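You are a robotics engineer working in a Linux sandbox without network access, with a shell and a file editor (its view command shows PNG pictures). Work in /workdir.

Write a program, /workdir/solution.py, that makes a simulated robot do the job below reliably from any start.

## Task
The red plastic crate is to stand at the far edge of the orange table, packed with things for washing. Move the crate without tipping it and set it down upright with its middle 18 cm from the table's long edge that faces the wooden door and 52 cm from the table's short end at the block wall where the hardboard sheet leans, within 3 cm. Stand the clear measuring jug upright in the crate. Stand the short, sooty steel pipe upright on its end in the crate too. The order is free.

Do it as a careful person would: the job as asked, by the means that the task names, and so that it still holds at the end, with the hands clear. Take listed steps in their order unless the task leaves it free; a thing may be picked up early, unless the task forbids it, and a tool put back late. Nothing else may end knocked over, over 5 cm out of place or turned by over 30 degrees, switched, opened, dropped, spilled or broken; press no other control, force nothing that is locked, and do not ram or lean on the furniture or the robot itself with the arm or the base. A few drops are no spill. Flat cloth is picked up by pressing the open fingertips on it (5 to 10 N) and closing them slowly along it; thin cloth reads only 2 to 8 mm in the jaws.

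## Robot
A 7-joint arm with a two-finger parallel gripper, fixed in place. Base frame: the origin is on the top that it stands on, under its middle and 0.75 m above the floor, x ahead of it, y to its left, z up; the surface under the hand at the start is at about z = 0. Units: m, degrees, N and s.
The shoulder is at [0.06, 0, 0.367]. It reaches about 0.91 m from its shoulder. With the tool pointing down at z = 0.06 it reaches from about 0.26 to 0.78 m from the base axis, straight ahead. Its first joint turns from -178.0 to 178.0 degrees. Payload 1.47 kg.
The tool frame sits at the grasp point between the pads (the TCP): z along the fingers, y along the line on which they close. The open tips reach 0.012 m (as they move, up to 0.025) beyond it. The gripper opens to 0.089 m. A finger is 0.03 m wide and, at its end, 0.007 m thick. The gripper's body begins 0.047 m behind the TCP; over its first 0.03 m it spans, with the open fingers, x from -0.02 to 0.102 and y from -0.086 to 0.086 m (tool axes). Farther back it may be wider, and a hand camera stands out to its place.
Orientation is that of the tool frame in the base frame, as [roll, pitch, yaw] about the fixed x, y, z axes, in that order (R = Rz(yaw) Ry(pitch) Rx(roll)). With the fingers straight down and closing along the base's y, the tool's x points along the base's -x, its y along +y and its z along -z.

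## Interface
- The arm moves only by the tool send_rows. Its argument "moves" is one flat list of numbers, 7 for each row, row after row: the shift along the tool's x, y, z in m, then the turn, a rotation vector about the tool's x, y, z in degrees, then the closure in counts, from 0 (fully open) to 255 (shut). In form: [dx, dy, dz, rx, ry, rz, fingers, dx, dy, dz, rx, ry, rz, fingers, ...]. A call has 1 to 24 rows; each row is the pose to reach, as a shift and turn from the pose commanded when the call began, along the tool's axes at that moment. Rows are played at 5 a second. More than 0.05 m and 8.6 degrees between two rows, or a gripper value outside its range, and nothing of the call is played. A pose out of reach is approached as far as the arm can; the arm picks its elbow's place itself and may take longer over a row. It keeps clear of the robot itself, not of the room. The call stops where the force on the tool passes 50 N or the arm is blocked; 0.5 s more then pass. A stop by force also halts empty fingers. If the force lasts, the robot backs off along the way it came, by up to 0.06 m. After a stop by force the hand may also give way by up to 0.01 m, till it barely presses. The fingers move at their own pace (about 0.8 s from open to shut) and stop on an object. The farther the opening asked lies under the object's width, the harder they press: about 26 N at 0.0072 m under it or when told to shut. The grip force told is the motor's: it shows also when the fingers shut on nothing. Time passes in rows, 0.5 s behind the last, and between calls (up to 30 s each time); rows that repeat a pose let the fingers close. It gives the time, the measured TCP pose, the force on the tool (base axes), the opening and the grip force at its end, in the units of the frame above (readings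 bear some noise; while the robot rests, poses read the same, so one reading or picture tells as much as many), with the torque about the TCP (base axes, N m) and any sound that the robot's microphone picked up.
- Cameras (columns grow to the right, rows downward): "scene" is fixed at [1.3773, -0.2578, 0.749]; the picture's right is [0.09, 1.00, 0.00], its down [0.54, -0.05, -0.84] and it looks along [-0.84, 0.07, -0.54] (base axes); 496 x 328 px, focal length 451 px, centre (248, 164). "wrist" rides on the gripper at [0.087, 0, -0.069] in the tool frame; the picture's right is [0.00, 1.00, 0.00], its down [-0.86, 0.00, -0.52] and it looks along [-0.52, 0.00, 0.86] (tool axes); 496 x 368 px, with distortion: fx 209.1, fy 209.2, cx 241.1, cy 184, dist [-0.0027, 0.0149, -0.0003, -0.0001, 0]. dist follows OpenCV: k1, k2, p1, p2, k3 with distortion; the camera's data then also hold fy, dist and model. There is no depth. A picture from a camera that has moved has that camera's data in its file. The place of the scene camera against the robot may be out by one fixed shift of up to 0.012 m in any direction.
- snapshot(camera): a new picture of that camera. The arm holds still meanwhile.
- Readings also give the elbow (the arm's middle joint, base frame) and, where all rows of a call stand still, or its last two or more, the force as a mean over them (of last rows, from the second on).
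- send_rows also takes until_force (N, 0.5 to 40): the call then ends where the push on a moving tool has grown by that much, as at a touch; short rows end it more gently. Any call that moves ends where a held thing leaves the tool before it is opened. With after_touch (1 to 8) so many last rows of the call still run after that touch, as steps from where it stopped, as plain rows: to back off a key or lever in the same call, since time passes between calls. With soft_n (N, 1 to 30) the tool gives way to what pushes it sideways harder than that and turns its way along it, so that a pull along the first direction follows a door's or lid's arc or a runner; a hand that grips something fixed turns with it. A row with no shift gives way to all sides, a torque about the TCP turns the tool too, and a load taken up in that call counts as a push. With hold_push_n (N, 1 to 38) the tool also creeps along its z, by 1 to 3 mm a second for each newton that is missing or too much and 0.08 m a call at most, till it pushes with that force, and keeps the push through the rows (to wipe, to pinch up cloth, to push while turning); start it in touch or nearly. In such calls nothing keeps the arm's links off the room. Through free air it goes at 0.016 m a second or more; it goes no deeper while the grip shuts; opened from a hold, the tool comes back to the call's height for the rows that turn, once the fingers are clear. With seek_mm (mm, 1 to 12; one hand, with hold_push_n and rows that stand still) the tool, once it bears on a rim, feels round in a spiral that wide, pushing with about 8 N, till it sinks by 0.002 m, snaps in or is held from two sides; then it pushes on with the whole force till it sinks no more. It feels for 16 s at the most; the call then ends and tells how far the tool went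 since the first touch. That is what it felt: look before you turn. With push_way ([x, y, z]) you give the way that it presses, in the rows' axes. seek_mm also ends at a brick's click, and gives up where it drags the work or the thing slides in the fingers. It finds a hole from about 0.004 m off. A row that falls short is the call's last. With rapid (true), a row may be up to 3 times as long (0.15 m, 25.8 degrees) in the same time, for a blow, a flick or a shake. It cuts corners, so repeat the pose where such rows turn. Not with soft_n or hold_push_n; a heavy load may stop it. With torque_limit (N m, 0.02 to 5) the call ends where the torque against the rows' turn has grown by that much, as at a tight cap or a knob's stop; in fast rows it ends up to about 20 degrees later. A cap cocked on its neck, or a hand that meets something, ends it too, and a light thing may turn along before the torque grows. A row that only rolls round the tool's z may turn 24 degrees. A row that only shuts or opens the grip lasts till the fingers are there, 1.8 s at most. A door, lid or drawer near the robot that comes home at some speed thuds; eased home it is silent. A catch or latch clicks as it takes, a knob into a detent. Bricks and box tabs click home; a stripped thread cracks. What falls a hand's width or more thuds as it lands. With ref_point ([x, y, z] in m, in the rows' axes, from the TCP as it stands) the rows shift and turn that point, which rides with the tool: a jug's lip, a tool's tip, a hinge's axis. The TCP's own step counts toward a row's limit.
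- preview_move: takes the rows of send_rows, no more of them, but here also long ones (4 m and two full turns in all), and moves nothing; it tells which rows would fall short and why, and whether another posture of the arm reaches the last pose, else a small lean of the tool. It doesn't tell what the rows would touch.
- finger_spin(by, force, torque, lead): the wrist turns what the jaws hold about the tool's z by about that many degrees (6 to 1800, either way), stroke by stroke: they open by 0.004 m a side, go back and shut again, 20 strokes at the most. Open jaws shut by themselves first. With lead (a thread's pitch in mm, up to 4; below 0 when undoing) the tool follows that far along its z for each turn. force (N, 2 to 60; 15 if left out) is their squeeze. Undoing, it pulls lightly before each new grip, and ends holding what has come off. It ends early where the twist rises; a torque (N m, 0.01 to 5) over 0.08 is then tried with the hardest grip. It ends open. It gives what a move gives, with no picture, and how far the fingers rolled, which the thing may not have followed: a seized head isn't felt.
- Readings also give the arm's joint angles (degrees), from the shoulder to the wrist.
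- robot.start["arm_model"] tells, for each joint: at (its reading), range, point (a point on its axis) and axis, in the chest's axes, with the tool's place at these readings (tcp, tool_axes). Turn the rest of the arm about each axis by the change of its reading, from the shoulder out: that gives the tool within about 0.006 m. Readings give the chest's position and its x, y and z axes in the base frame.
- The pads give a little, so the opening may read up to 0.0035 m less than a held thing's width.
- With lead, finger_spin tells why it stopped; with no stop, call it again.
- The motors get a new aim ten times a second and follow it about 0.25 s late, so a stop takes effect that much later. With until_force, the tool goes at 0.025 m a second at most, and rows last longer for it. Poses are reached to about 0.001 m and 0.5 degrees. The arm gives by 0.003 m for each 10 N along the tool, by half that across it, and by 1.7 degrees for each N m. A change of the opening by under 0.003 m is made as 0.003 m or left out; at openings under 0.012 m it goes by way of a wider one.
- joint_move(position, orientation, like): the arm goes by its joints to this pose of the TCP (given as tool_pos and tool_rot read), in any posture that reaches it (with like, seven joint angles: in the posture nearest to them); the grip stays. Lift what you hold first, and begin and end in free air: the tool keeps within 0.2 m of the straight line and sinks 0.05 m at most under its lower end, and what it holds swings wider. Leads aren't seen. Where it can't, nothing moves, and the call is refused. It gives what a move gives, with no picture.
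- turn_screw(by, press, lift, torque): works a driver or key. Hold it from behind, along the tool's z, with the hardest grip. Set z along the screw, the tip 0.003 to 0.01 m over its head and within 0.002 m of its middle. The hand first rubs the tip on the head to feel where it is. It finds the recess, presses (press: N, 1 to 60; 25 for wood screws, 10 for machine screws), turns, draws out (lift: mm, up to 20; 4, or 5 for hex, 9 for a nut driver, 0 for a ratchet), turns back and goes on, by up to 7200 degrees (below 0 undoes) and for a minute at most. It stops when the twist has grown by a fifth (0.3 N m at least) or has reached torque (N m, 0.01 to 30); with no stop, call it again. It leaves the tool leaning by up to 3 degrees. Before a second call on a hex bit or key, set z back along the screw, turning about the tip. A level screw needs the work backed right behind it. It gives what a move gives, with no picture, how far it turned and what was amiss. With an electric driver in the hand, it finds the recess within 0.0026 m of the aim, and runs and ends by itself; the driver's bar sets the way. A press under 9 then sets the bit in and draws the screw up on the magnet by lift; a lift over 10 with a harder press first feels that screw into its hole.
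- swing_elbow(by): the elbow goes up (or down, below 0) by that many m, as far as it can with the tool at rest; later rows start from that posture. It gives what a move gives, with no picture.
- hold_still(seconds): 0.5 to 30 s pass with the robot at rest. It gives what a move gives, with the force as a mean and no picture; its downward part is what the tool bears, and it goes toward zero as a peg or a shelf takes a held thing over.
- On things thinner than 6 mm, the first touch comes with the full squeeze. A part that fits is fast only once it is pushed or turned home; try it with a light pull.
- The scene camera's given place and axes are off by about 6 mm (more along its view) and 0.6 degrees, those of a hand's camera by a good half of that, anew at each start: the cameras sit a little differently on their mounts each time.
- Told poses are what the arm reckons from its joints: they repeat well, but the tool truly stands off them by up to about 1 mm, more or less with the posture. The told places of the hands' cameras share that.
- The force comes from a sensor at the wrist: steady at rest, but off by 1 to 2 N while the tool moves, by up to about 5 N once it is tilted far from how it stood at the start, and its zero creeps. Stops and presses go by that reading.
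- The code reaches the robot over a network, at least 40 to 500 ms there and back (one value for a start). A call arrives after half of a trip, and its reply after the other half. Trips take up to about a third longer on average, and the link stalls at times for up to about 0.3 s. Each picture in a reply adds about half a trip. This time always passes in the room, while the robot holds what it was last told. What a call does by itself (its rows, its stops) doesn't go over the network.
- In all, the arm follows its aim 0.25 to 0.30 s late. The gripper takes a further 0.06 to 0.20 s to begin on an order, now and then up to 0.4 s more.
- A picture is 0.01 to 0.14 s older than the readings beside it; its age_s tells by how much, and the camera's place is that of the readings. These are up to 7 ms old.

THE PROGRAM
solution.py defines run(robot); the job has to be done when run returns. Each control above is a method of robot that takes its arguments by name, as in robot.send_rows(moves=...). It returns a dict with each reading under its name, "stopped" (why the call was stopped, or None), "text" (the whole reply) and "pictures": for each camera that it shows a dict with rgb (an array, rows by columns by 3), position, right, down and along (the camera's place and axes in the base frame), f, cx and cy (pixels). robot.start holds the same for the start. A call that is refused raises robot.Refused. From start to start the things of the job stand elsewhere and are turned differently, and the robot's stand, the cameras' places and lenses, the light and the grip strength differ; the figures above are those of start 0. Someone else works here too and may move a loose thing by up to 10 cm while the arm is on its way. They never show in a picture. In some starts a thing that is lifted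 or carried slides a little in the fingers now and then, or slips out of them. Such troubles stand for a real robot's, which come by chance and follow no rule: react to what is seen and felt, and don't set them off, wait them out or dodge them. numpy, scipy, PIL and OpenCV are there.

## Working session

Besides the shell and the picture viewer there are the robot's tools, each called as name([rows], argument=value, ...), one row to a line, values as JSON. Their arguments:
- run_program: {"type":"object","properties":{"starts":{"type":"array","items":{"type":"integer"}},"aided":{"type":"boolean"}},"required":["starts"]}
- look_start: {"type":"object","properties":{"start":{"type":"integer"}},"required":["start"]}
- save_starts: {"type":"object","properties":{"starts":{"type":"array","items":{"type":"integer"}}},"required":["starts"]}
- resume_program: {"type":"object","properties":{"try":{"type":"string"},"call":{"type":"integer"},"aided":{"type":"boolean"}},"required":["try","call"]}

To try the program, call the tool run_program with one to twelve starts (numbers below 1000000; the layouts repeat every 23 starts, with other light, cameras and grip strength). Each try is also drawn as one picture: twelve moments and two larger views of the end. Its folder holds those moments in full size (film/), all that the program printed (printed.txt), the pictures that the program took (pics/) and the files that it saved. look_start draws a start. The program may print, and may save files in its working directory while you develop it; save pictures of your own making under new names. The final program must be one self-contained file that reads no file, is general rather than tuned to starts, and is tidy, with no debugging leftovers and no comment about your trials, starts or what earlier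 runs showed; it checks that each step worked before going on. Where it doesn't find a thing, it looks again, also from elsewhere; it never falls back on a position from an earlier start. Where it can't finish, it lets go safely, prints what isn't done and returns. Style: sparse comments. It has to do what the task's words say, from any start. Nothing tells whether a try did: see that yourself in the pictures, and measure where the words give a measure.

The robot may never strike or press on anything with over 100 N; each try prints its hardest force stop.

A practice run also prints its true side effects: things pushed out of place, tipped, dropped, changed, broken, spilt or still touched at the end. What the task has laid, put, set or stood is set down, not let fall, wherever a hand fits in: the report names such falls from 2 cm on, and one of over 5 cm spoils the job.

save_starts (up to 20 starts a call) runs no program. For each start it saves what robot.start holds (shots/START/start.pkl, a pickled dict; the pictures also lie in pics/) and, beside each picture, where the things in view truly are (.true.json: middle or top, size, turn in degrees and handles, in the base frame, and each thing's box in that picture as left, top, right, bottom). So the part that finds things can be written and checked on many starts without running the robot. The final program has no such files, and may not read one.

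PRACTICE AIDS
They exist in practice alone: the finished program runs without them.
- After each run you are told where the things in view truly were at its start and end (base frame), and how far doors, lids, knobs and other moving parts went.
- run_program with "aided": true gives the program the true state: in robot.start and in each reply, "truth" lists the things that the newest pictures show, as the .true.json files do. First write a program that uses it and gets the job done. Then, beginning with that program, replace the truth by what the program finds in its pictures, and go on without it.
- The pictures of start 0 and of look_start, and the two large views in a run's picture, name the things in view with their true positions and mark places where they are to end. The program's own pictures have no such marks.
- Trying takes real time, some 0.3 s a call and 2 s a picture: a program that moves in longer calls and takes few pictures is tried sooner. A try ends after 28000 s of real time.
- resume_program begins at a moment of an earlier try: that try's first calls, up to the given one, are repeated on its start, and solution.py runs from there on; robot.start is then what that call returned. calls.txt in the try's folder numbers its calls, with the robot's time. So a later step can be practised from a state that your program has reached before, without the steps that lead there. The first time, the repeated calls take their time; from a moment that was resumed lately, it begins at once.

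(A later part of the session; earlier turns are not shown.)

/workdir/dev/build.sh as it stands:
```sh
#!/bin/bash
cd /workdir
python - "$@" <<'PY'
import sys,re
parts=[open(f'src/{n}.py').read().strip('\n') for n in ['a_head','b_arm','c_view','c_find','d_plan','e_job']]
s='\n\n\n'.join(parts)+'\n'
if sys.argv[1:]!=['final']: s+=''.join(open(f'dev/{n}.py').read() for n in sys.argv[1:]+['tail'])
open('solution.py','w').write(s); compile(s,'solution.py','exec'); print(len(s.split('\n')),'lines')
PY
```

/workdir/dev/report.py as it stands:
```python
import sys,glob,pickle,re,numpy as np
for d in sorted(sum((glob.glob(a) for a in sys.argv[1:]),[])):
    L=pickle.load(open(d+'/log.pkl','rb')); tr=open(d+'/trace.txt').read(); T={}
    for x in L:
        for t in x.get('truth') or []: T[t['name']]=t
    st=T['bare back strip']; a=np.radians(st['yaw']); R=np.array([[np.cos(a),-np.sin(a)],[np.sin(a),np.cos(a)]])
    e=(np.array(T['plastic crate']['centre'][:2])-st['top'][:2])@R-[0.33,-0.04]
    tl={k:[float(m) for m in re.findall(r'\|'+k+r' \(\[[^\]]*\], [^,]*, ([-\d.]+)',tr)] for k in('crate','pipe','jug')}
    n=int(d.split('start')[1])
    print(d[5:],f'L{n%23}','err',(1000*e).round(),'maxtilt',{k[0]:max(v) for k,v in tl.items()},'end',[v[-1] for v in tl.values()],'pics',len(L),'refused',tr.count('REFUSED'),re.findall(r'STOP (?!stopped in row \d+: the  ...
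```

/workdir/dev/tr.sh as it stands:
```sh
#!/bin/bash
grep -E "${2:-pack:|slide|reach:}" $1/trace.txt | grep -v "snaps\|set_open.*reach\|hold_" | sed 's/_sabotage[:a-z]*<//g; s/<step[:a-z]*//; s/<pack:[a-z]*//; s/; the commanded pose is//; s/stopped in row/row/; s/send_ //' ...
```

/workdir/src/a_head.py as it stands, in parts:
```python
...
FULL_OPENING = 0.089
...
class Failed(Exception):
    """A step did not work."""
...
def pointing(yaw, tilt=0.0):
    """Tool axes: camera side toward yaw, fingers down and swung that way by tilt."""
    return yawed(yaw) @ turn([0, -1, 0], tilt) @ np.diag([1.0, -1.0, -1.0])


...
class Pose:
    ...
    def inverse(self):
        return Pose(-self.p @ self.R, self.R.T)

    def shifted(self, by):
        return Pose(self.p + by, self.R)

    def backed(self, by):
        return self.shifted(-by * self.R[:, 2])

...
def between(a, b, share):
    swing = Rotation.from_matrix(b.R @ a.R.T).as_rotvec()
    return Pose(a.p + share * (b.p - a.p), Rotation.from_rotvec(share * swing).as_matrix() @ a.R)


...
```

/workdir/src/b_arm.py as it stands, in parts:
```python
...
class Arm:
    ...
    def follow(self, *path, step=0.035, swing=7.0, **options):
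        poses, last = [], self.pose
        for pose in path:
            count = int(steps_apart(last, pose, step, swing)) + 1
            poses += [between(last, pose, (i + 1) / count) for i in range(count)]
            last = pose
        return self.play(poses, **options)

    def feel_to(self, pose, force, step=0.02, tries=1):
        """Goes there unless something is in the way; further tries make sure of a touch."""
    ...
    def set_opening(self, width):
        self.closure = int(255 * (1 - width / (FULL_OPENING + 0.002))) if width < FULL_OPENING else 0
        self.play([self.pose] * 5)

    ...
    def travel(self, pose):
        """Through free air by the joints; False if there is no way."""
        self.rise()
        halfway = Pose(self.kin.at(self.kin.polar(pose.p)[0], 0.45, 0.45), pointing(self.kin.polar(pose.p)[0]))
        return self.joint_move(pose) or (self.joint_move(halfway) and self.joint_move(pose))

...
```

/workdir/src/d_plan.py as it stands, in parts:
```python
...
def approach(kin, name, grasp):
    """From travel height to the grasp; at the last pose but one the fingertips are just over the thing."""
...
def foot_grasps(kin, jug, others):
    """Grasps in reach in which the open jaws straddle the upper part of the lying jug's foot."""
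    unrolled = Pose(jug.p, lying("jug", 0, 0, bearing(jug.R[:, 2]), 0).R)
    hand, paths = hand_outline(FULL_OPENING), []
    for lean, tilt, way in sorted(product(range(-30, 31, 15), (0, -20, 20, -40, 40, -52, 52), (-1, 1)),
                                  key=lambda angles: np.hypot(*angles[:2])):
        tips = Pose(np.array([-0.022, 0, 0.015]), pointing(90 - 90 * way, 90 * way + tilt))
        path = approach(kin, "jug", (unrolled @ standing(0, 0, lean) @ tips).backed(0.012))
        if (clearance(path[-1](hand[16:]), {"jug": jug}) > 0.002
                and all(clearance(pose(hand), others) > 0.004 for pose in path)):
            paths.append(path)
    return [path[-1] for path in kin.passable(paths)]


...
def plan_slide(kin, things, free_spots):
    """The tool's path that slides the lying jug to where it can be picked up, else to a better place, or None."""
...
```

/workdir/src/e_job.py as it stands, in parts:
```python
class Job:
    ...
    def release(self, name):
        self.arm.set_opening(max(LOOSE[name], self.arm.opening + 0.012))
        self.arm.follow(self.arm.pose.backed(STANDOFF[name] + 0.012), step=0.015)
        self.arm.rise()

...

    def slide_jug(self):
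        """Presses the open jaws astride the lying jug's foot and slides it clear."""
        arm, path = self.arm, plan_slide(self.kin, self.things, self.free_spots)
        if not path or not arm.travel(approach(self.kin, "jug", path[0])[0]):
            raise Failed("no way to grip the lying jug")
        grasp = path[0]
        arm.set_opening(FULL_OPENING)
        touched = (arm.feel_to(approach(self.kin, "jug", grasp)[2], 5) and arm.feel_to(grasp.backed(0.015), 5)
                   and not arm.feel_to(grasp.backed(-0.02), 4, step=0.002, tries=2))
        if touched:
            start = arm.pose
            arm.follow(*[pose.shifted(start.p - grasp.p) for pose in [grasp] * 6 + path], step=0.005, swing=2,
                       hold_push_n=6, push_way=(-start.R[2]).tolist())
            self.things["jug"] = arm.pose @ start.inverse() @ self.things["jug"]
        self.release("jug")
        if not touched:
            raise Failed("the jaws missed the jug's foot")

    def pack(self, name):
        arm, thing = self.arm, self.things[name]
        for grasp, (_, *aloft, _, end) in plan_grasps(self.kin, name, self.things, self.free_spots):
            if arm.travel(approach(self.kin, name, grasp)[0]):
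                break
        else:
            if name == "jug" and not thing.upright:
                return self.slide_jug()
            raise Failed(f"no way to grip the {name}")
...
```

```bash
cd /workdir; python dev/report.py 'runs/031*'; dev/tr.sh runs/031_start275 "pack:|slide|reach:|set_down|release|move_crate" 200 | head -120
```

```text
031_start270 L17 err [ 3. -5.] maxtilt {'c': 3.0, 'p': 0.0, 'j': 2.0} end [0.0, 0.0, 0.0] pics 44 refused 0 ['stopped in row 4: the held thing left the tool; the commande'] []
031_start271 L18 err [-4. -8.] maxtilt {'c': 2.0, 'p': 1.0, 'j': 1.0} end [0.0, 0.0, 0.0] pics 44 refused 0 ['stopped in row 9: the held thing left the tool; the commande'] []
031_start272 L19 err [-4. -6.] maxtilt {'c': 3.0, 'p': 1.0, 'j': 1.0} end [0.0, 0.0, 0.0] pics 34 refused 2 [] []
031_start273 L20 err [ 0. -4.] maxtilt {'c': 3.0, 'p': 1.0, 'j': 3.0} end [0.0, 0.0, 0.0] pics 46 refused 0 [] []
031_start274 L21 err [-4. -5.] maxtilt {'c': 3.0, 'p': 1.0, 'j': 4.0} end [0.0, 0.0, 0.0] pics 40 refused 0 [] []
031_start275 L22 err [ 2. -8.] maxtilt {'c': 3.0, 'p': 1.0, 'j': 86.0} end [0.0, 0.0, 0.0] pics 103 refused 0 ['stopped in row 5: the held thing left the tool; the commande', 'stopped in row 8: the arm was blocked (hand on something out'] []
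031_start276 L0 err [ 1. -6.] maxtilt {'c': 3.0, 'p': 1.0, 'j': 1.0} end [0.0, 0.0, 0.0] pics 40 refused 0 [] []
031_start277 L1 err [ 1. -6.] maxtilt {'c': 3.0, 'p': 0.0, 'j': 2.0} end [0.0, 0.0, 0.0] pics 34 refused 0 [] []
031_start278 L2 err [ 0. -3.] maxtilt {'c': 3.0, 'p': 0.0, 'j': 2.0} end [0.0, 0.0, 0.0] pics 40 refused 0 [] []
031_start279 L3 err [ 2. -7.] maxtilt {'c': 2.0, 'p': 0.0, 'j': 1.0} end [0.0, 0.0, 0.0] pics 39 refused 0 [] []
031_start280 L4 err [ 3. -9.] maxtilt {'c': 2.0, 'p': 0.0, 'j': 1.0} end [0.0, 0.0, 0.0] pics 39 refused 0 [] []
031_start281 L5 err [-5. -3.] maxtilt {'c': 2.0, 'p': 0.0, 'j': 1.0} end [0.0, 0.0, 0.0] pics 34 refused 0 [] []
31 joint travel<move_crate t60 [0.4807, -0.0468, 0.2895] F[-0.3, 0.1, -0.3] o0.089
34 feel_to<reach:crate<move_crate t66 [0.4807, -0.0457, 0.2367] F[-0.3, 0.3, -0.3] o0.0541
36 feel_to<reach:crate<move_crate t69 [0.481, -0.0459, 0.2004] F[0.0, -0.1, -0.3] o0.0541
38 feel_to<reach:crate<move_crate t73 [0.4809, -0.0454, 0.1269] F[-0.6, 0.0, -0.4] o0.0541
40 set_opening<move_crate t78 [0.4809, -0.0454, 0.1269] F[-0.3, 0.1, -0.4] o0.0099 |crate ([0.624, -0.047, 0.085], 90.0, 0, 0.0)
41 move_crate<_run_code t79 [0.4799, -0.0452, 0.1281] F[-0.3, 0.2, -4.7] o0.0099 |crate ([0.623, -0.047, 0.086], 90.0, 0, 0.0)
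42 move_crate<_run_code t80 [0.4812, -0.047, 0.1308] F[-0.7, 0.0, -9.4] o0.0109 |crate ([0.624, -0.048, 0.087], 90.0, 1, 0.0)
43 move_crate<_run_code t82 [0.4801, -0.0455, 0.1351] F[-0.5, -0.1, -9.5] o0.0134 |crate ([0.623, -0.047, 0.089], 90.0, 2, 0.0)
44 move_crate<_run_code t83 [0.4813, -0.0463, 0.1377] F[0.2, 0.0, -9.2] o0.016 |crate ([0.624, -0.048, 0.09], 90.0, 2, 0.0)
45 move_crate<_run_code t84 [0.4796, -0.0482, 0.1385] F[-0.3, -1.2, -10.6] o0.0163 |crate ([0.624, -0.051, 0.095], 89.0, 1, 0.007)
46 move_crate<_run_code t86 [0.4802, -0.0444, 0.1428] F[-0.2, -0.4, -10.6] o0.0163 |crate ([0.625, -0.045, 0.101], 90.0, 0, 0.014)
48 move_crate<_run_code t95 [0.6187, -0.0422, 0.153] F[0.0, 0.2, -10.7] o0.0163 |crate ([0.765, -0.045, 0.116], 90.0, 2, 0.025)
50 move_crate<_run_code t101 [0.6189, -0.0422, 0.1283] F[0.0, 0.0, -10.7] o0.0166 |crate ([0.765, -0.045, 0.091], 90.0, 2, 0.0)
51 move_crate<_run_code t103 [0.6234, -0.0423, 0.1312] F[1.9, -0.4, -4.2] o0.0099 |crate ([0.766, -0.046, 0.086], 89.0, 0, 0.0)
52 set_opening<release:crate<move_crate:crate t107 [0.6202, -0.0421, 0.1296] F[0.1, -0.2, -0.4] o0.0435 |crate ([0.766, -0.046, 0.085], 89.0, 0, 0.0)
53 release:crate<move_crate:crate t109 [0.618, -0.0427, 0.2128] F[-0.3, 0.2, -0.7] o0.0435
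54 rise<release:crate<move_crate:crate t110 [0.6183, -0.0427, 0.2896] F[-0.2, -0.4, -0.8] o0.0435
59 joint travel t120 [0.6252, -0.3668, 0.2895] F[0.0, 0.3, -0.3] o0.0435
62 feel_to<reach:jug t127 [0.6397, -0.3796, 0.2124] F[-0.1, 0.1, -0.6] o0.0486
64 feel_to<reach:jug t129 [0.644, -0.3794, 0.1769] F[-0.4, -0.5, 0.1] o0.0486
66 feel_to<reach:jug t133 [0.6472, -0.3816, 0.1219] F[-0.1, 0.1, -0.1] o0.0486
68 set_opening t138 [0.6469, -0.3813, 0.1216] F[-0.3, 0.1, 0.0] o0.0061 |jug ([0.704, -0.397, 0.073], 58.0, 1, 0.0)
69 pack:jug<_run_code t139 [0.6473, -0.3815, 0.1516] F[0.0, 0.2, -2.2] o0.0061 |jug ([0.704, -0.397, 0.103], 58.0, 1, 0.03)
71 pack:jug<_run_code t143 [0.6403, -0.3768, 0.2417] F[-0.2, 0.4, -0.1] o0.0 STOP row 5: the held thing left the tool  |jug ([0.768, -0.522, 0.062], 27.0, 86, -0.04)
72 set_opening<release:jug t146 [0.64, -0.3771, 0.2416] F[-0.1, 0.2, -0.5] o0.0326 |jug ([0.768, -0.523, 0.062], 27.0, 86, -0.04)
73 release:jug t147 [0.6347, -0.3735, 0.3085] F[-0.5, 0.4, 0.0] o0.0326
88 joint travel<slide_jug t184 [0.6576, -0.4242, 0.2905] F[0.0, 0.1, -0.2] o0.0326
89 set_opening<slide_jug t186 [0.6576, -0.4242, 0.2904] F[0.2, 0.1, -0.3] o0.089
90 feel_to<slide_jug t193 [0.6915, -0.4473, 0.1578] F[0.3, 0.1, -0.2] o0.089
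91 feel_to<slide_jug t197 [0.7188, -0.4692, 0.0944] F[0.0, -0.2, -0.2] o0.089
92 feel_to<slide_jug t199 [0.7245, -0.4732, 0.0853] F[0.4, -0.5, 1.1] o0.0893 STOP row 9: the force on the tool changed by as much as was aske |jug ([0.771, -0.523, 0.062], 27.0, 86, -0.04)
93 feel_to<slide_jug t201 [0.7243, -0.473, 0.0841] F[0.2, 0.1, 0.4] o0.089 STOP row 3: the force on the tool changed by as much as was aske |jug ([0.772, -0.525, 0.062], 27.0, 86, -0.04)
94 slide_jug t207 [0.6721, -0.4175, 0.0457] F[-0.2, -0.1, -0.3] o0.089 |jug ([0.763, -0.508, 0.057], 48.0, 86, -0.023)
95 slide_jug t213 [0.6392, -0.3603, 0.0221] F[-1.9, -1.6, 5.7] o0.089 |crate ([0.773, -0.035, 0.085], 89.0, 0, 0.0)
96 slide_jug t214 [0.6384, -0.3557, 0.0221] F[-1.2, -1.0, 5.2] o0.0883 |crate ([0.776, -0.03, 0.085], 89.0, 0, 0.0)
97 set_opening<release:jug<slide_jug t216 [0.6384, -0.3557, 0.022] F[-1.5, -1.7, 5.6] o0.089
98 release:jug<slide_jug t218 [0.6422, -0.3213, 0.076] F[-0.4, -1.6, -1.1] o0.089 |crate ([0.778, -0.022, 0.085], 88.0, 0, 0.0)
99 rise<release:jug<slide_jug t220 [0.642, -0.3202, 0.2902] F[-0.3, 0.2, -0.1] o0.089 |crate ([0.778, -0.021, 0.085], 88.0, 0, 0.0)
118 joint travel<move_crate t260 [0.6349, -0.013, 0.2898] F[-0.3, -0.6, -0.1] o0.089
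121 feel_to<reach:crate<move_crate t265 [0.6342, -0.0145, 0.2357] F[0.1, 0.1, -0.3] o0.0541
123 feel_to<reach:crate<move_crate t268 [0.6345, -0.0142, 0.2018] F[0.0, -0.1, -0.1] o0.0541
125 feel_to<reach:crate<move_crate t272 [0.6345, -0.0143, 0.1258] F[-0.1, 0.0, -0.1] o0.0541
127 set_opening<move_crate t277 [0.6347, -0.0143, 0.126] F[-1.6, -0.2, -0.1] o0.0102 |crate ([0.777, -0.021, 0.085], 88.0, 0, 0.0)
128 move_crate<_run_code t278 [0.6332, -0.0142, 0.1271] F[-0.8, -0.5, -4.2] o0.0099 |crate ([0.776, -0.021, 0.086], 88.0, 0, 0.0)
129 move_crate<_run_code t280 [0.6337, -0.0136, 0.1321] F[-0.1, -0.1, -9.2] o0.0112 |crate ([0.776, -0.021, 0.088], 88.0, 1, 0.0)
130 move_crate<_run_code t281 [0.6342, -0.0143, 0.1355] F[-0.2, -0.1, -9.2] o0.0134 |crate ([0.777, -0.022, 0.089], 88.0, 2, 0.0)
131 move_crate<_run_code t282 [0.6352, -0.0148, 0.1373] F[-0.1, -0.2, -10.1] o0.016 |crate ([0.778, -0.022, 0.09], 88.0, 2, 0.0)
132 move_crate<_run_code t283 [0.6329, -0.014, 0.1377] F[0.0, 0.4, -10.9] o0.0163 |crate ([0.777, -0.021, 0.095], 88.0, 0, 0.008)
133 move_crate<_run_code t285 [0.6337, -0.013, 0.1459] F[-0.1, 0.7, -11.0] o0.0163 |crate ([0.779, -0.02, 0.109], 88.0, 2, 0.018)
135 move_crate<_run_code t294 [0.6179, -0.0438, 0.1434] F[0.3, 0.1, -10.5] o0.0163 |crate ([0.762, -0.047, 0.102], 89.0, 0, 0.016)
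137 move_crate<_run_code t299 [0.6173, -0.0445, 0.1274] F[-0.7, -0.5, -6.1] o0.0163 STOP row 12: the force on the tool changed by as much as was ask |crate ([0.762, -0.048, 0.085], 89.0, 0, 0.0)
138 move_crate<_run_code t301 [0.6207, -0.0448, 0.1287] F[0.7, -0.7, -3.2] o0.0099 |crate ([0.764, -0.048, 0.085], 89.0, 0, 0.0)
139 set_opening<release:crate<move_crate:crate t304 [0.6193, -0.0443, 0.1245] F[0.2, -0.4, -0.3] o0.0448 |crate ([0.765, -0.048, 0.085], 89.0, 0, 0.0)
140 release:crate<move_crate:crate t306 [0.6189, -0.0444, 0.2116] F[-0.1, -0.2, -0.3] o0.0448
141 rise<release:crate<move_crate:crate t307 [0.6179, -0.0443, 0.2896] F[-0.2, 0.0, -0.4] o0.0448
156 joint travel<slide_jug t338 [0.6378, -0.4516, 0.2893] F[0.4, -0.3, -0.3] o0.0448
157 set_opening<slide_jug t340 [0.6378, -0.4517, 0.2897] F[0.4, -0.2, -0.4] o0.089
158 feel_to<slide_jug t347 [0.6611, -0.4691, 0.1589] F[0.0, -0.2, 0.1] o0.089
159 feel_to<slide_jug t350 [0.695, -0.4784, 0.0937] F[0.2, -0.3, 0.1] o0.089
160 feel_to<slide_jug t353 [0.701, -0.4802, 0.0833] F[0.3, 0.3, 0.5] o0.089 STOP row 9: the force on the tool changed by as much as was aske |jug ([0.768, -0.509, 0.057], 48.0, 86, -0.023)
161 feel_to<slide_jug t354 [0.7015, -0.4804, 0.0829] F[0.1, -0.1, 0.5] o0.089 STOP row 4: the force on the tool changed by as much as was aske |jug ([0.769, -0.51, 0.057], 48.0, 86, -0.023)
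162 slide_jug t360 [0.6522, -0.4195, 0.0376] F[0.2, -0.4, 0.0] o0.089 |jug ([0.766, -0.488, 0.048], 68.0, 86, -0.049)
163 slide_jug t366 [0.6394, -0.3616, 0.0253] F[-0.4, -1.6, 3.3] o0.0896 |crate ([0.77, -0.043, 0.085], 89.0, 0, 0.0)
164 slide_jug t368 [0.6439, -0.3603, 0.0277] F[-0.2, 0.5, 1.5] o0.0893 STOP row 8: the arm was blocked (hand on something outside); the |crate ([0.781, -0.035, 0.085], 91.0, 0, 0.0)
165 set_opening<release:jug<slide_jug t370 [0.6438, -0.3603, 0.0277] F[0.5, 0.1, 1.7] o0.0893
166 release:jug<slide_jug t372 [0.641, -0.328, 0.0845] F[-1.2, -2.0, -1.3] o0.089 |crate ([0.781, -0.023, 0.085], 89.0, 0, 0.0)
167 rise<release:jug<slide_jug t373 [0.6413, -0.3271, 0.2904] F[-0.3, 0.3, -0.2] o0.089 |crate ([0.781, -0.022, 0.085], 89.0, 0, 0.0)
184 joint travel<move_crate t406 [0.6371, -0.0189, 0.2895] F[0.0, 0.3, -0.3] o0.089
187 feel_to<reach:crate<move_crate t413 [0.6363, -0.0175, 0.2365] F[-0.2, 0.1, -0.2] o0.0541
189 feel_to<reach:crate<move_crate t415 [0.6376, -0.0176, 0.2009] F[0.0, 0.2, -0.1] o0.0541
191 feel_to<reach:crate<move_crate t419 [0.6372, -0.0185, 0.1257] F[0.0, 0.2, -0.1] o0.0541
193 set_opening<move_crate t424 [0.6375, -0.0184, 0.126] F[-1.3, 0.2, 0.0] o0.0102 |crate ([0.78, -0.022, 0.085], 89.0, 0, 0.0)
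194 move_crate<_run_code t425 [0.6362, -0.018, 0.1276] F[0.7, 0.1, -5.7] o0.0099 |crate ([0.779, -0.022, 0.086], 89.0, 0, 0.0)
195 move_crate<_run_code t427 [0.6405, -0.0193, 0.1395] F[1.2, -0.5, 2.1] o0.0122 |crate ([0.785, -0.023, 0.085], 89.0, 0, 0.0)
196 move_crate<_run_code t428 [0.6376, -0.0191, 0.1391] F[2.7, -1.7, 8.3] o0.0125 |crate ([0.783, -0.023, 0.087], 89.0, 1, 0.0)
197 move_crate<_run_code t429 [0.6381, -0.0191, 0.1385] F[2.4, -3.0, 10.6] o0.0144 |crate ([0.783, -0.023, 0.086], 89.0, 1, 0.0)
198 move_crate<_run_code t430 [0.6361, -0.0185, 0.1378] F[2.0, -4.4, 6.4] o0.0157 |crate ([0.782, -0.023, 0.087], 89.0, 1, 0.0)
199 move_crate<_run_code t431 [0.6343, -0.0173, 0.1379] F[1.3, -3.2, 3.3] o0.016 |crate ([0.78, -0.023, 0.088], 88.0, 1, 0.0)
202 move_crate<_run_code t438 [0.6354, -0.0159, 0.1372] F[-0.2, -0.3, 4.2] o0.0099 |crate ([0.779, -0.021, 0.085], 89.0, 0, 0.0)
203 set_opening<release:crate<move_crate:crate t440 [0.6355, -0.016, 0.1371] F[0.1, 0.0, -0.1] o0.0448
204 release:crate<move_crate:crate t442 [0.6303, -0.0148, 0.2194] F[-0.3, 0.0, -0.1] o0.0448
205 rise<release:crate<move_crate:crate t444 [0.6307, -0.0157, 0.2903] F[-0.4, 0.0, -0.7] o0.0448
224 joint travel<move_crate t484 [0.6367, -0.0166, 0.2895] F[-0.2, -0.1, -0.5] o0.0448
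227 feel_to<reach:crate<move_crate t490 [0.6365, -0.0162, 0.2356] F[-0.5, 0.2, -0.4] o0.0538
229 feel_to<reach:crate<move_crate t492 [0.6365, -0.0168, 0.2012] F[-0.3, -0.3, -0.3] o0.0538
231 feel_to<reach:crate<move_crate t496 [0.6367, -0.0172, 0.1257] F[-0.4, -0.2, -0.6] o0.0538
233 set_opening<move_crate t501 [0.6368, -0.0163, 0.1259] F[-2.2, 0.7, -0.6] o0.0102 |crate ([0.78, -0.021, 0.085], 89.0, 0, 0.0)
234 move_crate<_run_code t502 [0.6363, -0.0175, 0.1274] F[-2.1, 0.4, -5.1] o0.0099 |crate ([0.779, -0.022, 0.086], 89.0, 0, 0.0)
235 move_crate<_run_code t504 [0.6361, -0.017, 0.1321] F[-0.8, 0.3, -9.7] o0.0112 |crate ([0.779, -0.022, 0.088], 89.0, 1, 0.0)
236 move_crate<_run_code t505 [0.6359, -0.0161, 0.138] F[0.5, -0.3, -10.1] o0.0154 |crate ([0.778, -0.02, 0.091], 89.0, 2, 0.0)
237 move_crate<_run_code t507 [0.638, -0.0167, 0.1372] F[-0.6, -0.1, -11.0] o0.0163 |crate ([0.781, -0.021, 0.091], 89.0, 2, 0.002)
238 move_crate<_run_code t508 [0.6364, -0.0169, 0.1387] F[0.0, -0.2, -11.1] o0.0163 |crate ([0.781, -0.021, 0.098], 89.0, 0, 0.011)
239 move_crate<_run_code t510 [0.6377, -0.0161, 0.1433] F[0.0, -0.1, -10.9] o0.0163 |crate ([0.782, -0.021, 0.102], 89.0, 1, 0.015)
241 move_crate<_run_code t517 [0.6165, -0.045, 0.1436] F[-0.6, -0.2, -10.5] o0.0163 |crate ([0.761, -0.048, 0.103], 90.0, 1, 0.015)
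243 move_crate<_run_code t523 [0.6154, -0.0451, 0.1273] F[-1.0, 0.0, -7.5] o0.0166 STOP row 12: the force on the tool changed by as much as was ask |crate ([0.76, -0.046, 0.086], 90.0, 0, 0.0)
244 move_crate<_run_code t525 [0.6184, -0.0453, 0.1285] F[0.1, -0.2, -3.4] o0.0099 |crate ([0.762, -0.048, 0.085], 90.0, 0, 0.0)
245 set_opening<release:crate<move_crate:crate t528 [0.6168, -0.0449, 0.1243] F[-0.3, 0.1, -0.5] o0.0448
246 release:crate<move_crate:crate t530 [0.6158, -0.0444, 0.2111] F[-0.5, 0.5, -0.4] o0.0448
247 rise<release:crate<move_crate:crate t531 [0.6162, -0.0448, 0.2901] F[0.4, 0.1, -0.9] o0.0448
262 joint travel<slide_jug t564 [0.6568, -0.4257, 0.2899] F[0.2, -0.1, -0.7] o0.0448
263 set_opening<slide_jug t566 [0.6574, -0.4258, 0.2895] F[0.2, 0.2, -0.4] o0.089
264 feel_to<slide_jug t572 [0.6761, -0.4392, 0.1589] F[0.2, 0.0, -0.3] o0.089
265 feel_to<slide_jug t576 [0.6996, -0.4679, 0.0933] F[-0.1, -0.1, 0.2] o0.089
266 feel_to<slide_jug t578 [0.7033, -0.4718, 0.0842] F[-0.4, 0.2, 0.6] o0.089 STOP row 8: the force on the tool changed by as much as was aske |jug ([0.768, -0.491, 0.048], 68.0, 86, -0.049)
267 feel_to<slide_jug t580 [0.7052, -0.4722, 0.0839] F[0.2, -0.6, 1.6] o0.089 STOP row 4: the force on the tool changed by as much as was aske |jug ([0.77, -0.492, 0.048], 68.0, 86, -0.049)
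268 slide_jug t586 [0.6275, -0.486, 0.0659] F[0.2, 0.4, -0.2] o0.089 |jug ([0.745, -0.482, 0.048], 87.0, 86, -0.049)
269 slide_jug t591 [0.5603, -0.5336, 0.0249] F[1.2, 2.7, 5.5] o0.0896
270 slide_jug t592 [0.5586, -0.535, 0.0246] F[1.9, 2.5, 5.0] o0.0896
271 set_opening<release:jug<slide_jug t594 [0.5585, -0.5351, 0.0246] F[1.7, 2.9, 5.7] o0.0896
272 release:jug<slide_jug t596 [0.5251, -0.5413, 0.0789] F[0.5, -0.8, -1.0] o0.089
273 rise<release:jug<slide_jug t598 [0.5243, -0.5419, 0.2899] F[0.2, -0.4, -1.1] o0.089
288 joint travel<slide_jug t629 [0.6646, -0.4207, 0.2895] F[0.1, 0.6, -0.7] o0.089
289 set_opening<slide_jug t631 [0.6648, -0.4205, 0.2897] F[0.0, 0.5, -0.6] o0.089
290 feel_to<slide_jug t638 [0.68, -0.4321, 0.156] F[0.0, 0.6, -0.3] o0.089
291 feel_to<slide_jug t641 [0.6858, -0.4695, 0.0901] F[0.2, 0.4, -0.5] o0.089
292 feel_to<slide_jug t644 [0.6868, -0.4749, 0.0826] F[-0.1, 0.2, 0.0] o0.089 STOP row 7: the force on the tool changed by as much as was aske |jug ([0.746, -0.482, 0.048], 87.0, 86, -0.049)
293 feel_to<slide_jug t645 [0.687, -0.4754, 0.0825] F[-0.2, 0.6, 0.3] o0.089 STOP row 3: the force on the tool changed by as much as was aske
294 slide_jug t651 [0.6187, -0.495, 0.0818] F[1.4, -0.4, 5.0] o0.089 |jug ([0.682, -0.485, 0.048], 102.0, 86, -0.048)
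295 slide_jug t656 [0.5792, -0.5373, 0.0816] F[1.0, 1.8, 6.3] o0.0893 |jug ([0.616, -0.484, 0.048], 147.0, 86, -0.049)
296 slide_jug t660 [0.5779, -0.5522, 0.0815] F[-0.9, 1.0, 6.1] o0.0893 |jug ([0.589, -0.488, 0.048], 172.0, 86, -0.049)
```

View /workdir/runs/031_start275/film.png

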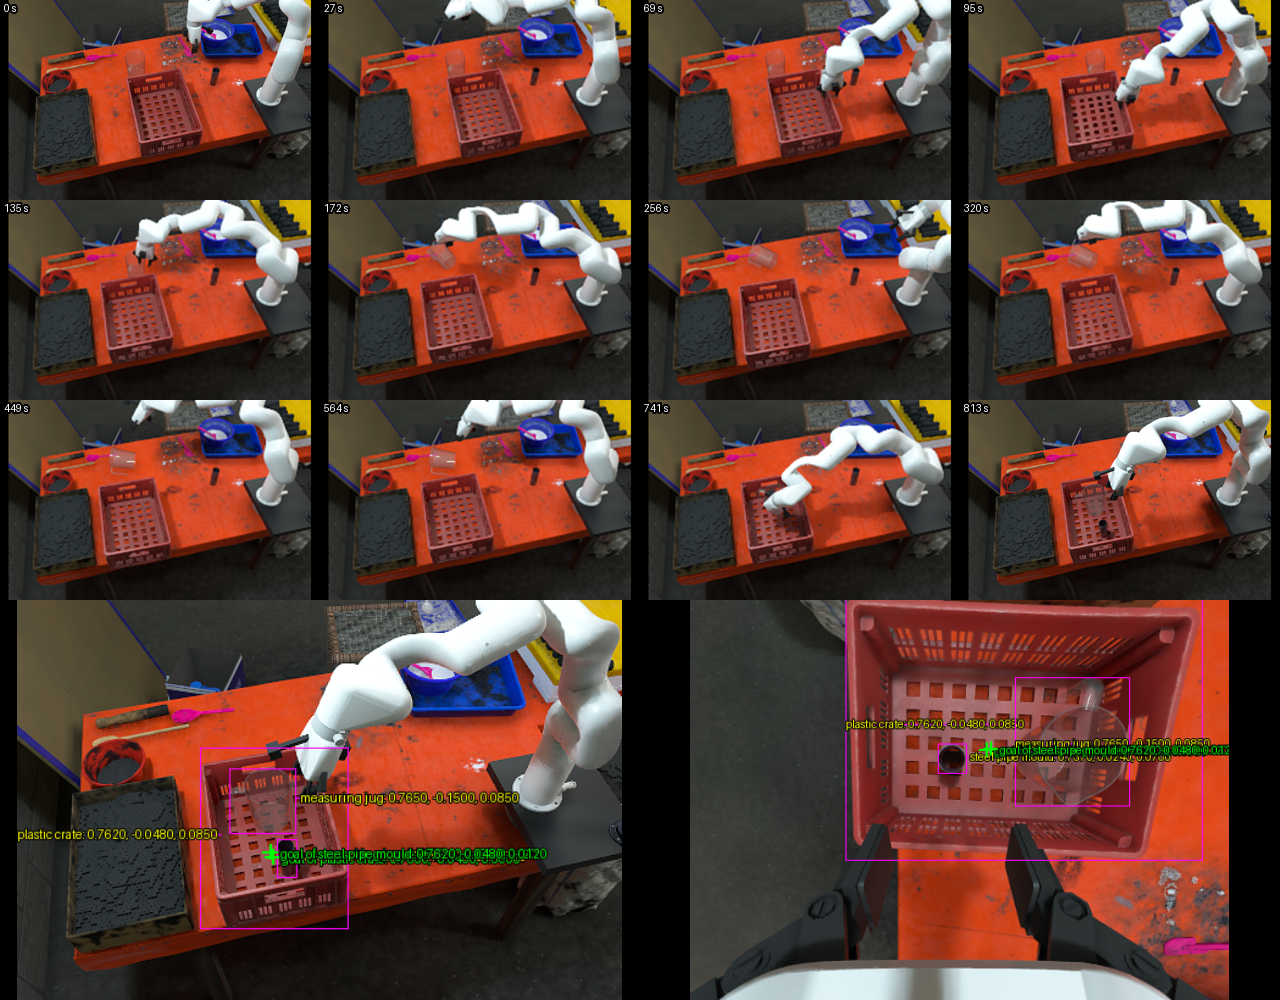

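```bash
cd /workdir; cat dev/resume.py; python - <<'E'
p='src/e_job.py'; s=open(p).read()
a=s.index('    def slide_jug(self):'); b=s.index('    def pack(self, name):')
new='''    def slide_jug(self):
        """Presses the open jaws astride the lying jug's foot and slides it clear."""
        arm, jug, path = self.arm, self.things["jug"], plan_slide(self.kin, self.things, self.free_spots)
        if not path or not arm.travel(approach(self.kin, "jug", path[0])[0]):
            raise Failed("no way to grip the lying jug")
        grasp = path[0]
        arm.set_opening(FULL_OPENING)
        astride = (arm.feel_to(approach(self.kin, "jug", grasp)[2], 5) and arm.feel_to(grasp.backed(0.015), 5)
                   and not arm.feel_to(grasp.backed(-0.02), 4, step=0.002, tries=2))
        start = arm.pose
        path = [between(a, b, share) for a, b in zip(path, path[1:]) for share in (0.5, 1)]
        for last, pose in zip([grasp] * 3 + path, [grasp] * 2 + path):
            astride = astride and arm.follow(pose.shifted(arm.pose.p - last.p), step=0.005, swing=2, hold_push_n=6,
                                             push_way=(-arm.pose.R[2]).tolist()) and arm.pose.p[2] > start.p[2] - 0.012
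            if astride:
                self.things["jug"] = arm.pose @ start.inverse() @ jug
        self.release("jug")
        if not astride:
            raise Failed("the jaws came off the jug's foot")

'''
open(p,'w').write(s[:a]+new+s[b:])
E
awk 'length>120' src/*.py; dev/build.sh resume; grep -n "^7[0-9] " runs/031_start275/calls.txt | cut -c1-150
```

```text
_MODEL={'at': [-49.15, -23.67, 10.9, 137.26, 4.83, 66.07, 138.9], 'range': [[-175.0, 175.0], [-116.0, 118.0], [-175.0, 175.0], [-3.0, 181.0], [-175.0, 175.0], [-95.0, 178.0], [-175.0, 175.0]], 'point': [[0.06, 0.0, 0.0], [0.06, 0.0, 0.0], [-0.0169, 0.089, 0.2684], [0.0214, 0.0598, 0.2891], [0.2853, -0.1617, 0.221], [0.2853, -0.1617, 0.221], [0.3427, -0.2116, 0.124]], 'axis': [[0.0, 0.0, 1.0], [0.7564, 0.6541, 0.0], [-0.2626, 0.3037, 0.9158], [0.6295, 0.7733, -0.0759], [0.6892, -0.6008, -0.405], [0.6575, 0.7535, 0.0011], [0.0012, 0.0004, -1.0]], 'slides': [False, False, False, False, False, False, False], 'tcp': [0.3429, -0.2116, -0.0258], 'tool_axes': [[-1.0, 0.0001, -0.0012], [0.0001, 1.0, 0.0004], [0.0012, 0.0004, -1.0]]}; _CHEST=[0.0001, 0.0001, 0.367]
class _Resumed:
    def __init__(s,r):
        s._r=r; s.Refused=r.Refused; o=r.hold_still(seconds=0.5); p=r.snapshot(camera='wrist')
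        s.start=dict(o,pictures=dict(wrist=p['pictures']['wrist'],scene=p['pictures']['wrist']),truth=p.get('truth'),arm_model=_MODEL); s.start['chest position']=_CHEST
    def __getattr__(s,n): return getattr(s._r,n)
_survey=Job.survey
def _remember(self):
    p=self.arm.pose.p; _survey(self)
    self.things[RESUMED]=standing(p[0],p[1]); self.free_spots=[]
    for t in self.arm.robot.start.get('truth') or []: pass
    self.free_spots=list((self.goal@standing(0,0.3))(grid([-0.12,0,0.12],[-0.02,0.07],[0])))
RESUMED='jug'
Job.survey=_remember
1268 lines
70:70 141.6 s hold_still
71:71 143.1 s send_rows
72:72 145.5 s send_rows
73:73 147.3 s send_rows
74:74 150.1 s joint_move
75:75 150.4 s snapshot
76:76 152.5 s joint_move
77:77 152.8 s snapshot
78:78 155.8 s joint_move
79:79 156.0 s snapshot
```

resume_program(try="031_start275", call=73, aided=true)

```text
start 275: the program ran to its end; ended at 922 s after 372 calls; force stops 0; side effects: measuring jug tipped; picture: runs/032_start275/film.png
truly, at the start (base frame, m): plastic crate middle [0.625, -0.047, 0.085], turned 90.0 degrees; bare back strip top [0.43, 0.0, 0.0], turned 0.0 degrees; measuring jug middle [0.706, -0.398, 0.073], turned 59.0 degrees; crate top [0.625, -0.047, 0.012], turned 90.0 degrees; steel pipe mould middle [0.268, -0.231, 0.058], turned -37.0 degrees; charcoal lump middle [0.317, -0.427, 0.004], turned 0.0 degrees; starch lump middle [0.469, -0.466, 0.004], turned 150.0 degrees; pink spatula middle [0.346, -0.575, 0.003], turned 98.0 degrees; starch lump middle [0.472, -0.565, 0.003], turned 100.0 degrees; charcoal lump middle [0.408, -0.589, 0.003], turned 0.0 degrees; starch lump middle [0.386, -0.621, 0.003], turned 0.0 degrees; starch lump middle [0.436, -0.633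, 0.002], turned 50.0 degrees; pink rice paddle middle [0.175, -0.585, 0.066], turned 170.0 degrees; purple mixing bowl middle [0.135, -0.578, 0.055], turned 0.0 degrees; deep blue tray middle [0.06, -0.518, 0.03], turned -12.0 degrees
truly, at the end (base frame, m): plastic crate middle [0.756, -0.043, 0.085], turned 90.0 degrees; bare back strip top [0.43, 0.0, 0.0], turned 0.0 degrees; measuring jug middle [0.833, -0.509, 0.048], turned 53.0 degrees; crate top [0.756, -0.043, 0.012], turned 90.0 degrees; steel pipe mould middle [0.728, 0.028, 0.07], turned 13.0 degrees; starch lump middle [0.469, -0.466, 0.004], turned 150.0 degrees; pink serving spoon middle [0.891, -0.602, 0.007], turned 1.0 degrees
Setback: the jaws came off the jug's foot
Setback: the jaws came off the jug's foot
Setback: the jaws came off the jug's foot
Setback: the jaws came off the jug's foot
Setback: the jaws came off the jug's foot
Setback: the jaws came off the jug's foot
Setback: the jaws came off the jug's foot
Setback: no way to grip the lying jug
Setback: no way to grip the lying jug
Setback: no way to grip the lying jug
Setback: the jaws came off the jug's foot
Setback: no way to grip the lying jug
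Not done: the jug does not stand in the crate
```

```bash
cd /workdir; dev/tr.sh runs/032_start275 "slide" 200 | grep -v "joint\|rise\|set_open" | head -90; ls runs/032_start275/pics | head -40
```

```text
80 feel_to<slide_jug t328 [0.689, -0.4496, 0.1592] F[-0.1, -0.1, 0.1] o0.089
81 feel_to<slide_jug t332 [0.718, -0.4708, 0.0931] F[0.5, 0.2, 0.1] o0.089
82 feel_to<slide_jug t334 [0.7227, -0.4733, 0.0848] F[0.3, -0.2, 0.5] o0.089 STOP row 8: the force on the tool changed by as much as was aske |jug ([0.771, -0.524, 0.062], 28.0, 86, -0.04)
83 feel_to<slide_jug t336 [0.7229, -0.4737, 0.0843] F[0.2, -0.1, 0.4] o0.089 STOP row 3: the force on the tool changed by as much as was aske |jug ([0.772, -0.525, 0.062], 29.0, 86, -0.04)
84 slide_jug t337 [0.7225, -0.4735, 0.0838] F[0.8, 0.5, 2.8] o0.089
85 slide_jug t338 [0.7233, -0.4737, 0.0838] F[0.7, 0.5, 3.7] o0.089 |jug ([0.772, -0.525, 0.062], 28.0, 86, -0.04)
86 slide_jug t339 [0.7107, -0.4622, 0.0777] F[0.9, 0.9, 2.6] o0.089 |jug ([0.769, -0.52, 0.062], 36.0, 86, -0.038)
87 slide_jug t341 [0.6985, -0.4521, 0.0717] F[0.5, 0.0, 0.3] o0.089 |jug ([0.766, -0.516, 0.061], 43.0, 86, -0.032)
89 release:jug<slide_jug t345 [0.6729, -0.4326, 0.1302] F[0.2, -0.1, 0.1] o0.089 |jug ([0.805, -0.483, 0.048], 42.0, 86, -0.049)
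107 feel_to<slide_jug t395 [0.6685, -0.4335, 0.1292] F[0.2, -0.7, -0.1] o0.089
108 feel_to<slide_jug t399 [0.7257, -0.452, 0.0836] F[0.4, -0.7, -0.2] o0.089
109 feel_to<slide_jug t400 [0.7298, -0.453, 0.0812] F[0.5, -0.4, 0.0] o0.089 STOP row 4: the force on the tool changed by as much as was aske |jug ([0.806, -0.484, 0.048], 42.0, 86, -0.049)
110 feel_to<slide_jug t402 [0.7343, -0.4547, 0.0785] F[1.0, 0.0, 1.6] o0.089 STOP row 5: the force on the tool changed by as much as was aske |jug ([0.808, -0.487, 0.048], 43.0, 86, -0.049)
111 slide_jug t403 [0.7337, -0.4547, 0.0786] F[0.4, 0.3, 2.8] o0.089
112 slide_jug t404 [0.7338, -0.4545, 0.0784] F[0.9, 0.4, 3.4] o0.089
113 slide_jug t406 [0.7201, -0.445, 0.071] F[0.6, -0.2, 0.0] o0.089 |jug ([0.806, -0.485, 0.048], 47.0, 86, -0.049)
114 slide_jug t407 [0.7071, -0.4363, 0.0604] F[0.2, -0.2, 0.0] o0.089
116 release:jug<slide_jug t411 [0.655, -0.4215, 0.1011] F[0.5, -0.6, -0.3] o0.089
134 feel_to<slide_jug t461 [0.6671, -0.4468, 0.1292] F[-0.2, 0.0, -0.1] o0.089
135 feel_to<slide_jug t464 [0.7249, -0.461, 0.0841] F[0.0, -0.2, -0.7] o0.089
136 feel_to<slide_jug t466 [0.731, -0.4623, 0.0795] F[-0.1, 0.1, 0.0] o0.089 STOP row 6: the force on the tool changed by as much as was aske |jug ([0.809, -0.488, 0.048], 47.0, 86, -0.049)
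137 feel_to<slide_jug t468 [0.733, -0.463, 0.0786] F[0.4, -0.2, 0.3] o0.089 STOP row 3: the force on the tool changed by as much as was aske |jug ([0.81, -0.49, 0.048], 48.0, 86, -0.049)
138 slide_jug t469 [0.7329, -0.4623, 0.0778] F[0.2, 0.5, 2.6] o0.089
139 slide_jug t470 [0.7329, -0.462, 0.0775] F[0.1, 0.5, 3.0] o0.089
140 slide_jug t472 [0.7196, -0.4531, 0.07] F[0.3, -0.4, 0.6] o0.089 |jug ([0.809, -0.486, 0.048], 52.0, 86, -0.049)
141 slide_jug t473 [0.706, -0.4445, 0.0583] F[0.2, -0.8, -0.6] o0.089
143 release:jug<slide_jug t477 [0.6539, -0.434, 0.099] F[0.5, -0.4, -0.6] o0.089
161 feel_to<slide_jug t519 [0.6809, -0.4383, 0.1392] F[0.1, -0.4, -0.5] o0.089
162 feel_to<slide_jug t523 [0.7326, -0.4591, 0.088] F[-0.4, -0.8, -0.4] o0.089
163 feel_to<slide_jug t525 [0.7389, -0.4602, 0.0817] F[0.0, 0.2, -0.3] o0.089 STOP row 7: the force on the tool changed by as much as was aske |jug ([0.813, -0.489, 0.048], 52.0, 86, -0.049)
164 feel_to<slide_jug t527 [0.7403, -0.4617, 0.0805] F[0.3, -0.4, -0.8] o0.089 STOP row 4: the force on the tool changed by as much as was aske |jug ([0.815, -0.491, 0.048], 53.0, 86, -0.049)
165 slide_jug t528 [0.7403, -0.4615, 0.0791] F[-0.9, 0.4, 2.1] o0.0893 |jug ([0.816, -0.491, 0.048], 53.0, 86, -0.049)
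166 slide_jug t529 [0.741, -0.4618, 0.0789] F[0.7, -1.1, 3.2] o0.0893
167 slide_jug t531 [0.7271, -0.4523, 0.0704] F[0.3, -0.4, -0.4] o0.089 |jug ([0.814, -0.49, 0.048], 55.0, 86, -0.049)
168 slide_jug t532 [0.7137, -0.4433, 0.0582] F[0.2, -0.1, -0.7] o0.089
170 release:jug<slide_jug t536 [0.6684, -0.4251, 0.1038] F[0.1, -0.5, -1.0] o0.089
188 feel_to<slide_jug t580 [0.6843, -0.4494, 0.1386] F[0.0, -0.6, -0.4] o0.089
189 feel_to<slide_jug t584 [0.7364, -0.4678, 0.0887] F[0.4, -0.3, -0.3] o0.089
190 feel_to<slide_jug t586 [0.7413, -0.469, 0.0839] F[0.3, -0.3, -0.2] o0.089 STOP row 5: the force on the tool changed by as much as was aske |jug ([0.816, -0.492, 0.048], 55.0, 86, -0.049)
191 feel_to<slide_jug t587 [0.7427, -0.4696, 0.0825] F[0.4, -0.2, -0.5] o0.089 STOP row 3: the force on the tool changed by as much as was aske |jug ([0.818, -0.494, 0.048], 54.0, 86, -0.049)
192 slide_jug t588 [0.7423, -0.4699, 0.0821] F[-0.2, 0.8, 2.6] o0.089 |jug ([0.818, -0.494, 0.048], 55.0, 86, -0.049)
193 slide_jug t589 [0.7424, -0.4697, 0.0811] F[0.4, -0.3, 1.3] o0.089 |jug ([0.819, -0.495, 0.048], 55.0, 86, -0.049)
194 slide_jug t591 [0.729, -0.4608, 0.0731] F[0.2, -0.2, -0.4] o0.089 |jug ([0.818, -0.495, 0.048], 56.0, 86, -0.049)
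195 slide_jug t592 [0.7165, -0.4514, 0.0602] F[0.1, -0.4, 0.0] o0.089
197 release:jug<slide_jug t596 [0.669, -0.4367, 0.1055] F[0.7, -0.6, -0.2] o0.089
215 feel_to<slide_jug t642 [0.6861, -0.4578, 0.139] F[0.0, -0.3, -0.3] o0.089
216 feel_to<slide_jug t646 [0.7392, -0.4739, 0.0878] F[0.0, -0.4, -0.5] o0.089
217 feel_to<slide_jug t648 [0.7433, -0.4755, 0.0835] F[0.1, -0.1, -0.5] o0.089 STOP row 5: the force on the tool changed by as much as was aske |jug ([0.819, -0.497, 0.048], 55.0, 86, -0.049)
218 feel_to<slide_jug t649 [0.7459, -0.4769, 0.0814] F[0.2, -0.1, -0.2] o0.089 STOP row 5: the force on the tool changed by as much as was aske |jug ([0.822, -0.501, 0.048], 55.0, 86, -0.049)
219 slide_jug t650 [0.7465, -0.4766, 0.0809] F[0.4, 0.3, 2.5] o0.089
220 slide_jug t651 [0.7463, -0.4764, 0.0805] F[-0.2, 1.0, 3.3] o0.0893
221 slide_jug t653 [0.733, -0.4674, 0.0725] F[0.5, -0.3, -0.3] o0.089 |jug ([0.822, -0.5, 0.048], 55.0, 86, -0.049)
222 slide_jug t654 [0.72, -0.4588, 0.0602] F[0.5, -0.3, -0.4] o0.089
224 release:jug<slide_jug t658 [0.6725, -0.4451, 0.1051] F[0.5, -0.2, -0.6] o0.089
242 feel_to<slide_jug t700 [0.6916, -0.4605, 0.1383] F[0.3, -0.2, -0.2] o0.089
243 feel_to<slide_jug t704 [0.7439, -0.4769, 0.0883] F[0.7, -0.3, -0.2] o0.089
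244 feel_to<slide_jug t706 [0.7498, -0.4798, 0.0828] F[0.2, 0.1, -0.5] o0.089 STOP row 6: the force on the tool changed by as much as was aske |jug ([0.825, -0.503, 0.048], 55.0, 86, -0.049)
245 feel_to<slide_jug t707 [0.7503, -0.4797, 0.0821] F[0.3, -0.5, -0.4] o0.089 STOP row 3: the force on the tool changed by as much as was aske |jug ([0.826, -0.504, 0.048], 55.0, 86, -0.049)
246 slide_jug t708 [0.7499, -0.4795, 0.0808] F[0.4, 0.4, 1.6] o0.089 |jug ([0.827, -0.504, 0.048], 55.0, 86, -0.049)
247 slide_jug t709 [0.7501, -0.4799, 0.0797] F[0.3, 0.7, 2.8] o0.0893 |jug ([0.827, -0.505, 0.048], 55.0, 86, -0.049)
248 slide_jug t711 [0.7373, -0.4709, 0.0717] F[0.2, -0.3, -0.4] o0.089 |jug ([0.826, -0.505, 0.048], 56.0, 86, -0.049)
249 slide_jug t712 [0.7243, -0.4618, 0.0608] F[-0.2, -0.1, 0.0] o0.089
251 release:jug<slide_jug t716 [0.6771, -0.4467, 0.1045] F[-0.2, -0.5, -0.5] o0.089
344 feel_to<slide_jug t885 [0.7226, -0.4244, 0.1396] F[-0.1, 0.5, 0.3] o0.089
345 feel_to<slide_jug t889 [0.7583, -0.466, 0.0879] F[-0.1, 0.2, -0.2] o0.089
346 feel_to<slide_jug t891 [0.7632, -0.4717, 0.0814] F[-0.4, 0.4, -0.8] o0.089 STOP row 7: the force on the tool changed by as much as was aske |jug ([0.829, -0.508, 0.048], 56.0, 86, -0.049)
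347 feel_to<slide_jug t893 [0.7649, -0.4724, 0.0798] F[-0.6, 0.0, 0.9] o0.089 STOP row 4: the force on the tool changed by as much as was aske |jug ([0.832, -0.51, 0.048], 56.0, 86, -0.049)
348 slide_jug t894 [0.7639, -0.4724, 0.0785] F[-0.7, 0.5, 2.2] o0.089 |jug ([0.833, -0.51, 0.048], 56.0, 86, -0.049)
349 slide_jug t895 [0.7646, -0.4724, 0.0783] F[-0.9, 0.5, 3.5] o0.0893
350 slide_jug t896 [0.756, -0.4644, 0.0718] F[-0.1, -0.1, -0.6] o0.089 |jug ([0.833, -0.509, 0.048], 53.0, 86, -0.049)
351 slide_jug t898 [0.749, -0.4572, 0.0643] F[-0.3, -0.2, -0.2] o0.089
353 release:jug<slide_jug t901 [0.7159, -0.4205, 0.1094] F[-0.2, 0.4, -0.6] o0.089
097_wrist.json
097_wrist.png
101_wrist.json
101_wrist.png
103_wrist.json
103_wrist.png
105_wrist.json
105_wrist.png
108_wrist.json
108_wrist.png
110_wrist.json
110_wrist.png
112_wrist.json
112_wrist.png
115_wrist.json
115_wrist.png
117_wrist.json
117_wrist.png
119_wrist.json
119_wrist.png
122_wrist.json
122_wrist.png
124_wrist.json
124_wrist.png
127_wrist.json
127_wrist.png
129_wrist.json
129_wrist.png
131_wrist.json
131_wrist.png
134_wrist.json
134_wrist.png
136_wrist.json
136_wrist.png
138_wrist.json
138_wrist.png
141_wrist.json
141_wrist.png
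143_wrist.json
143_wrist.png
```

```bash
cd /workdir; cat dev/mc4.py; python - <<'E'
p='src/d_plan.py'; s=open(p).read()
old='''        tips = Pose(np.array([-0.022, 0, 0.015]), pointing(90 - 90 * way, 90 * way + tilt))
'''
new='''        R = pointing(90 - 90 * way, 90 * way + tilt)
        low_corner = 0.015 * R[:, 0] * np.sign(R[:, 0] @ [1, 0, 0.1])
        tips = Pose([-0.021, 0, 0.026] - low_corner, R)
'''
assert old in s
s=s.replace(old,new); open(p,'w').write(s)
p='src/e_job.py'; s=open(p).read()
s=s.replace("zip([grasp] * 3 + path, [grasp] * 2 + path)","zip([grasp] * 4 + path, [grasp] * 3 + path)"); open(p,'w').write(s)
E
dev/build.sh resume; timeout 500 python dev/mc4.py table | tail -15
```

```text
exec(open('dev/mc2.py').read().split("\nif __name__")[0])
def solve(kin,things,F):
    for k in range(4):
        if next(plan_grasps(kin,'jug',things,F),None): return k
        tool=plan_slide(kin,things,F)
        if not tool: return -1-k
        things=dict(things,jug=tool[-1]@tool[0].inverse()@things['jug'])
    return -9
if __name__=='__main__':
  kin,first,goal=layout(245%23); t=time.time()
  print('245',solve(kin,dict(first,crate=goal,jug=Pose(*pickle.load(open('/tmp/jug245.pkl','rb')))),free_for(first,goal)),time.time()-t)
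  rng=np.random.default_rng(2); C=collections.Counter(); tt=[]
  for it in range(46):
    kin,first,goal,things=sample('jug',sys.argv[1],it,rng); th=things['jug']; t0=time.time()
    k=solve(kin,things,free_for(first,goal)); tt.append(time.time()-t0); C[k]+=1; az,r=kin.polar(middle('jug',th))
    if k<0: print(it%23,k,'r%.2f %.0f'%(r,wrap(bearing(th.R[:,2])-az)),goal.local(middle('jug',th))[:2].round(2),'%.1fs'%tt[-1],flush=True)
  print(sys.argv[1],C,max(tt))
1270 lines
245 2 11.25473141670227
1 -1 r0.76 -179 [-0.32  0.04] 0.6s
3 -1 r0.90 -51 [-0.5   0.04] 0.6s
18 -1 r0.90 123 [-0.4  -0.09] 0.7s
0 -1 r0.65 -0 [-0.25  0.12] 0.5s
1 -1 r0.75 -17 [-0.35  0.06] 0.6s
9 -1 r0.80 -88 [-0.32  0.03] 0.7s
table Counter({0: 22, 1: 17, -1: 6, 2: 1}) 8.279125928878784
```

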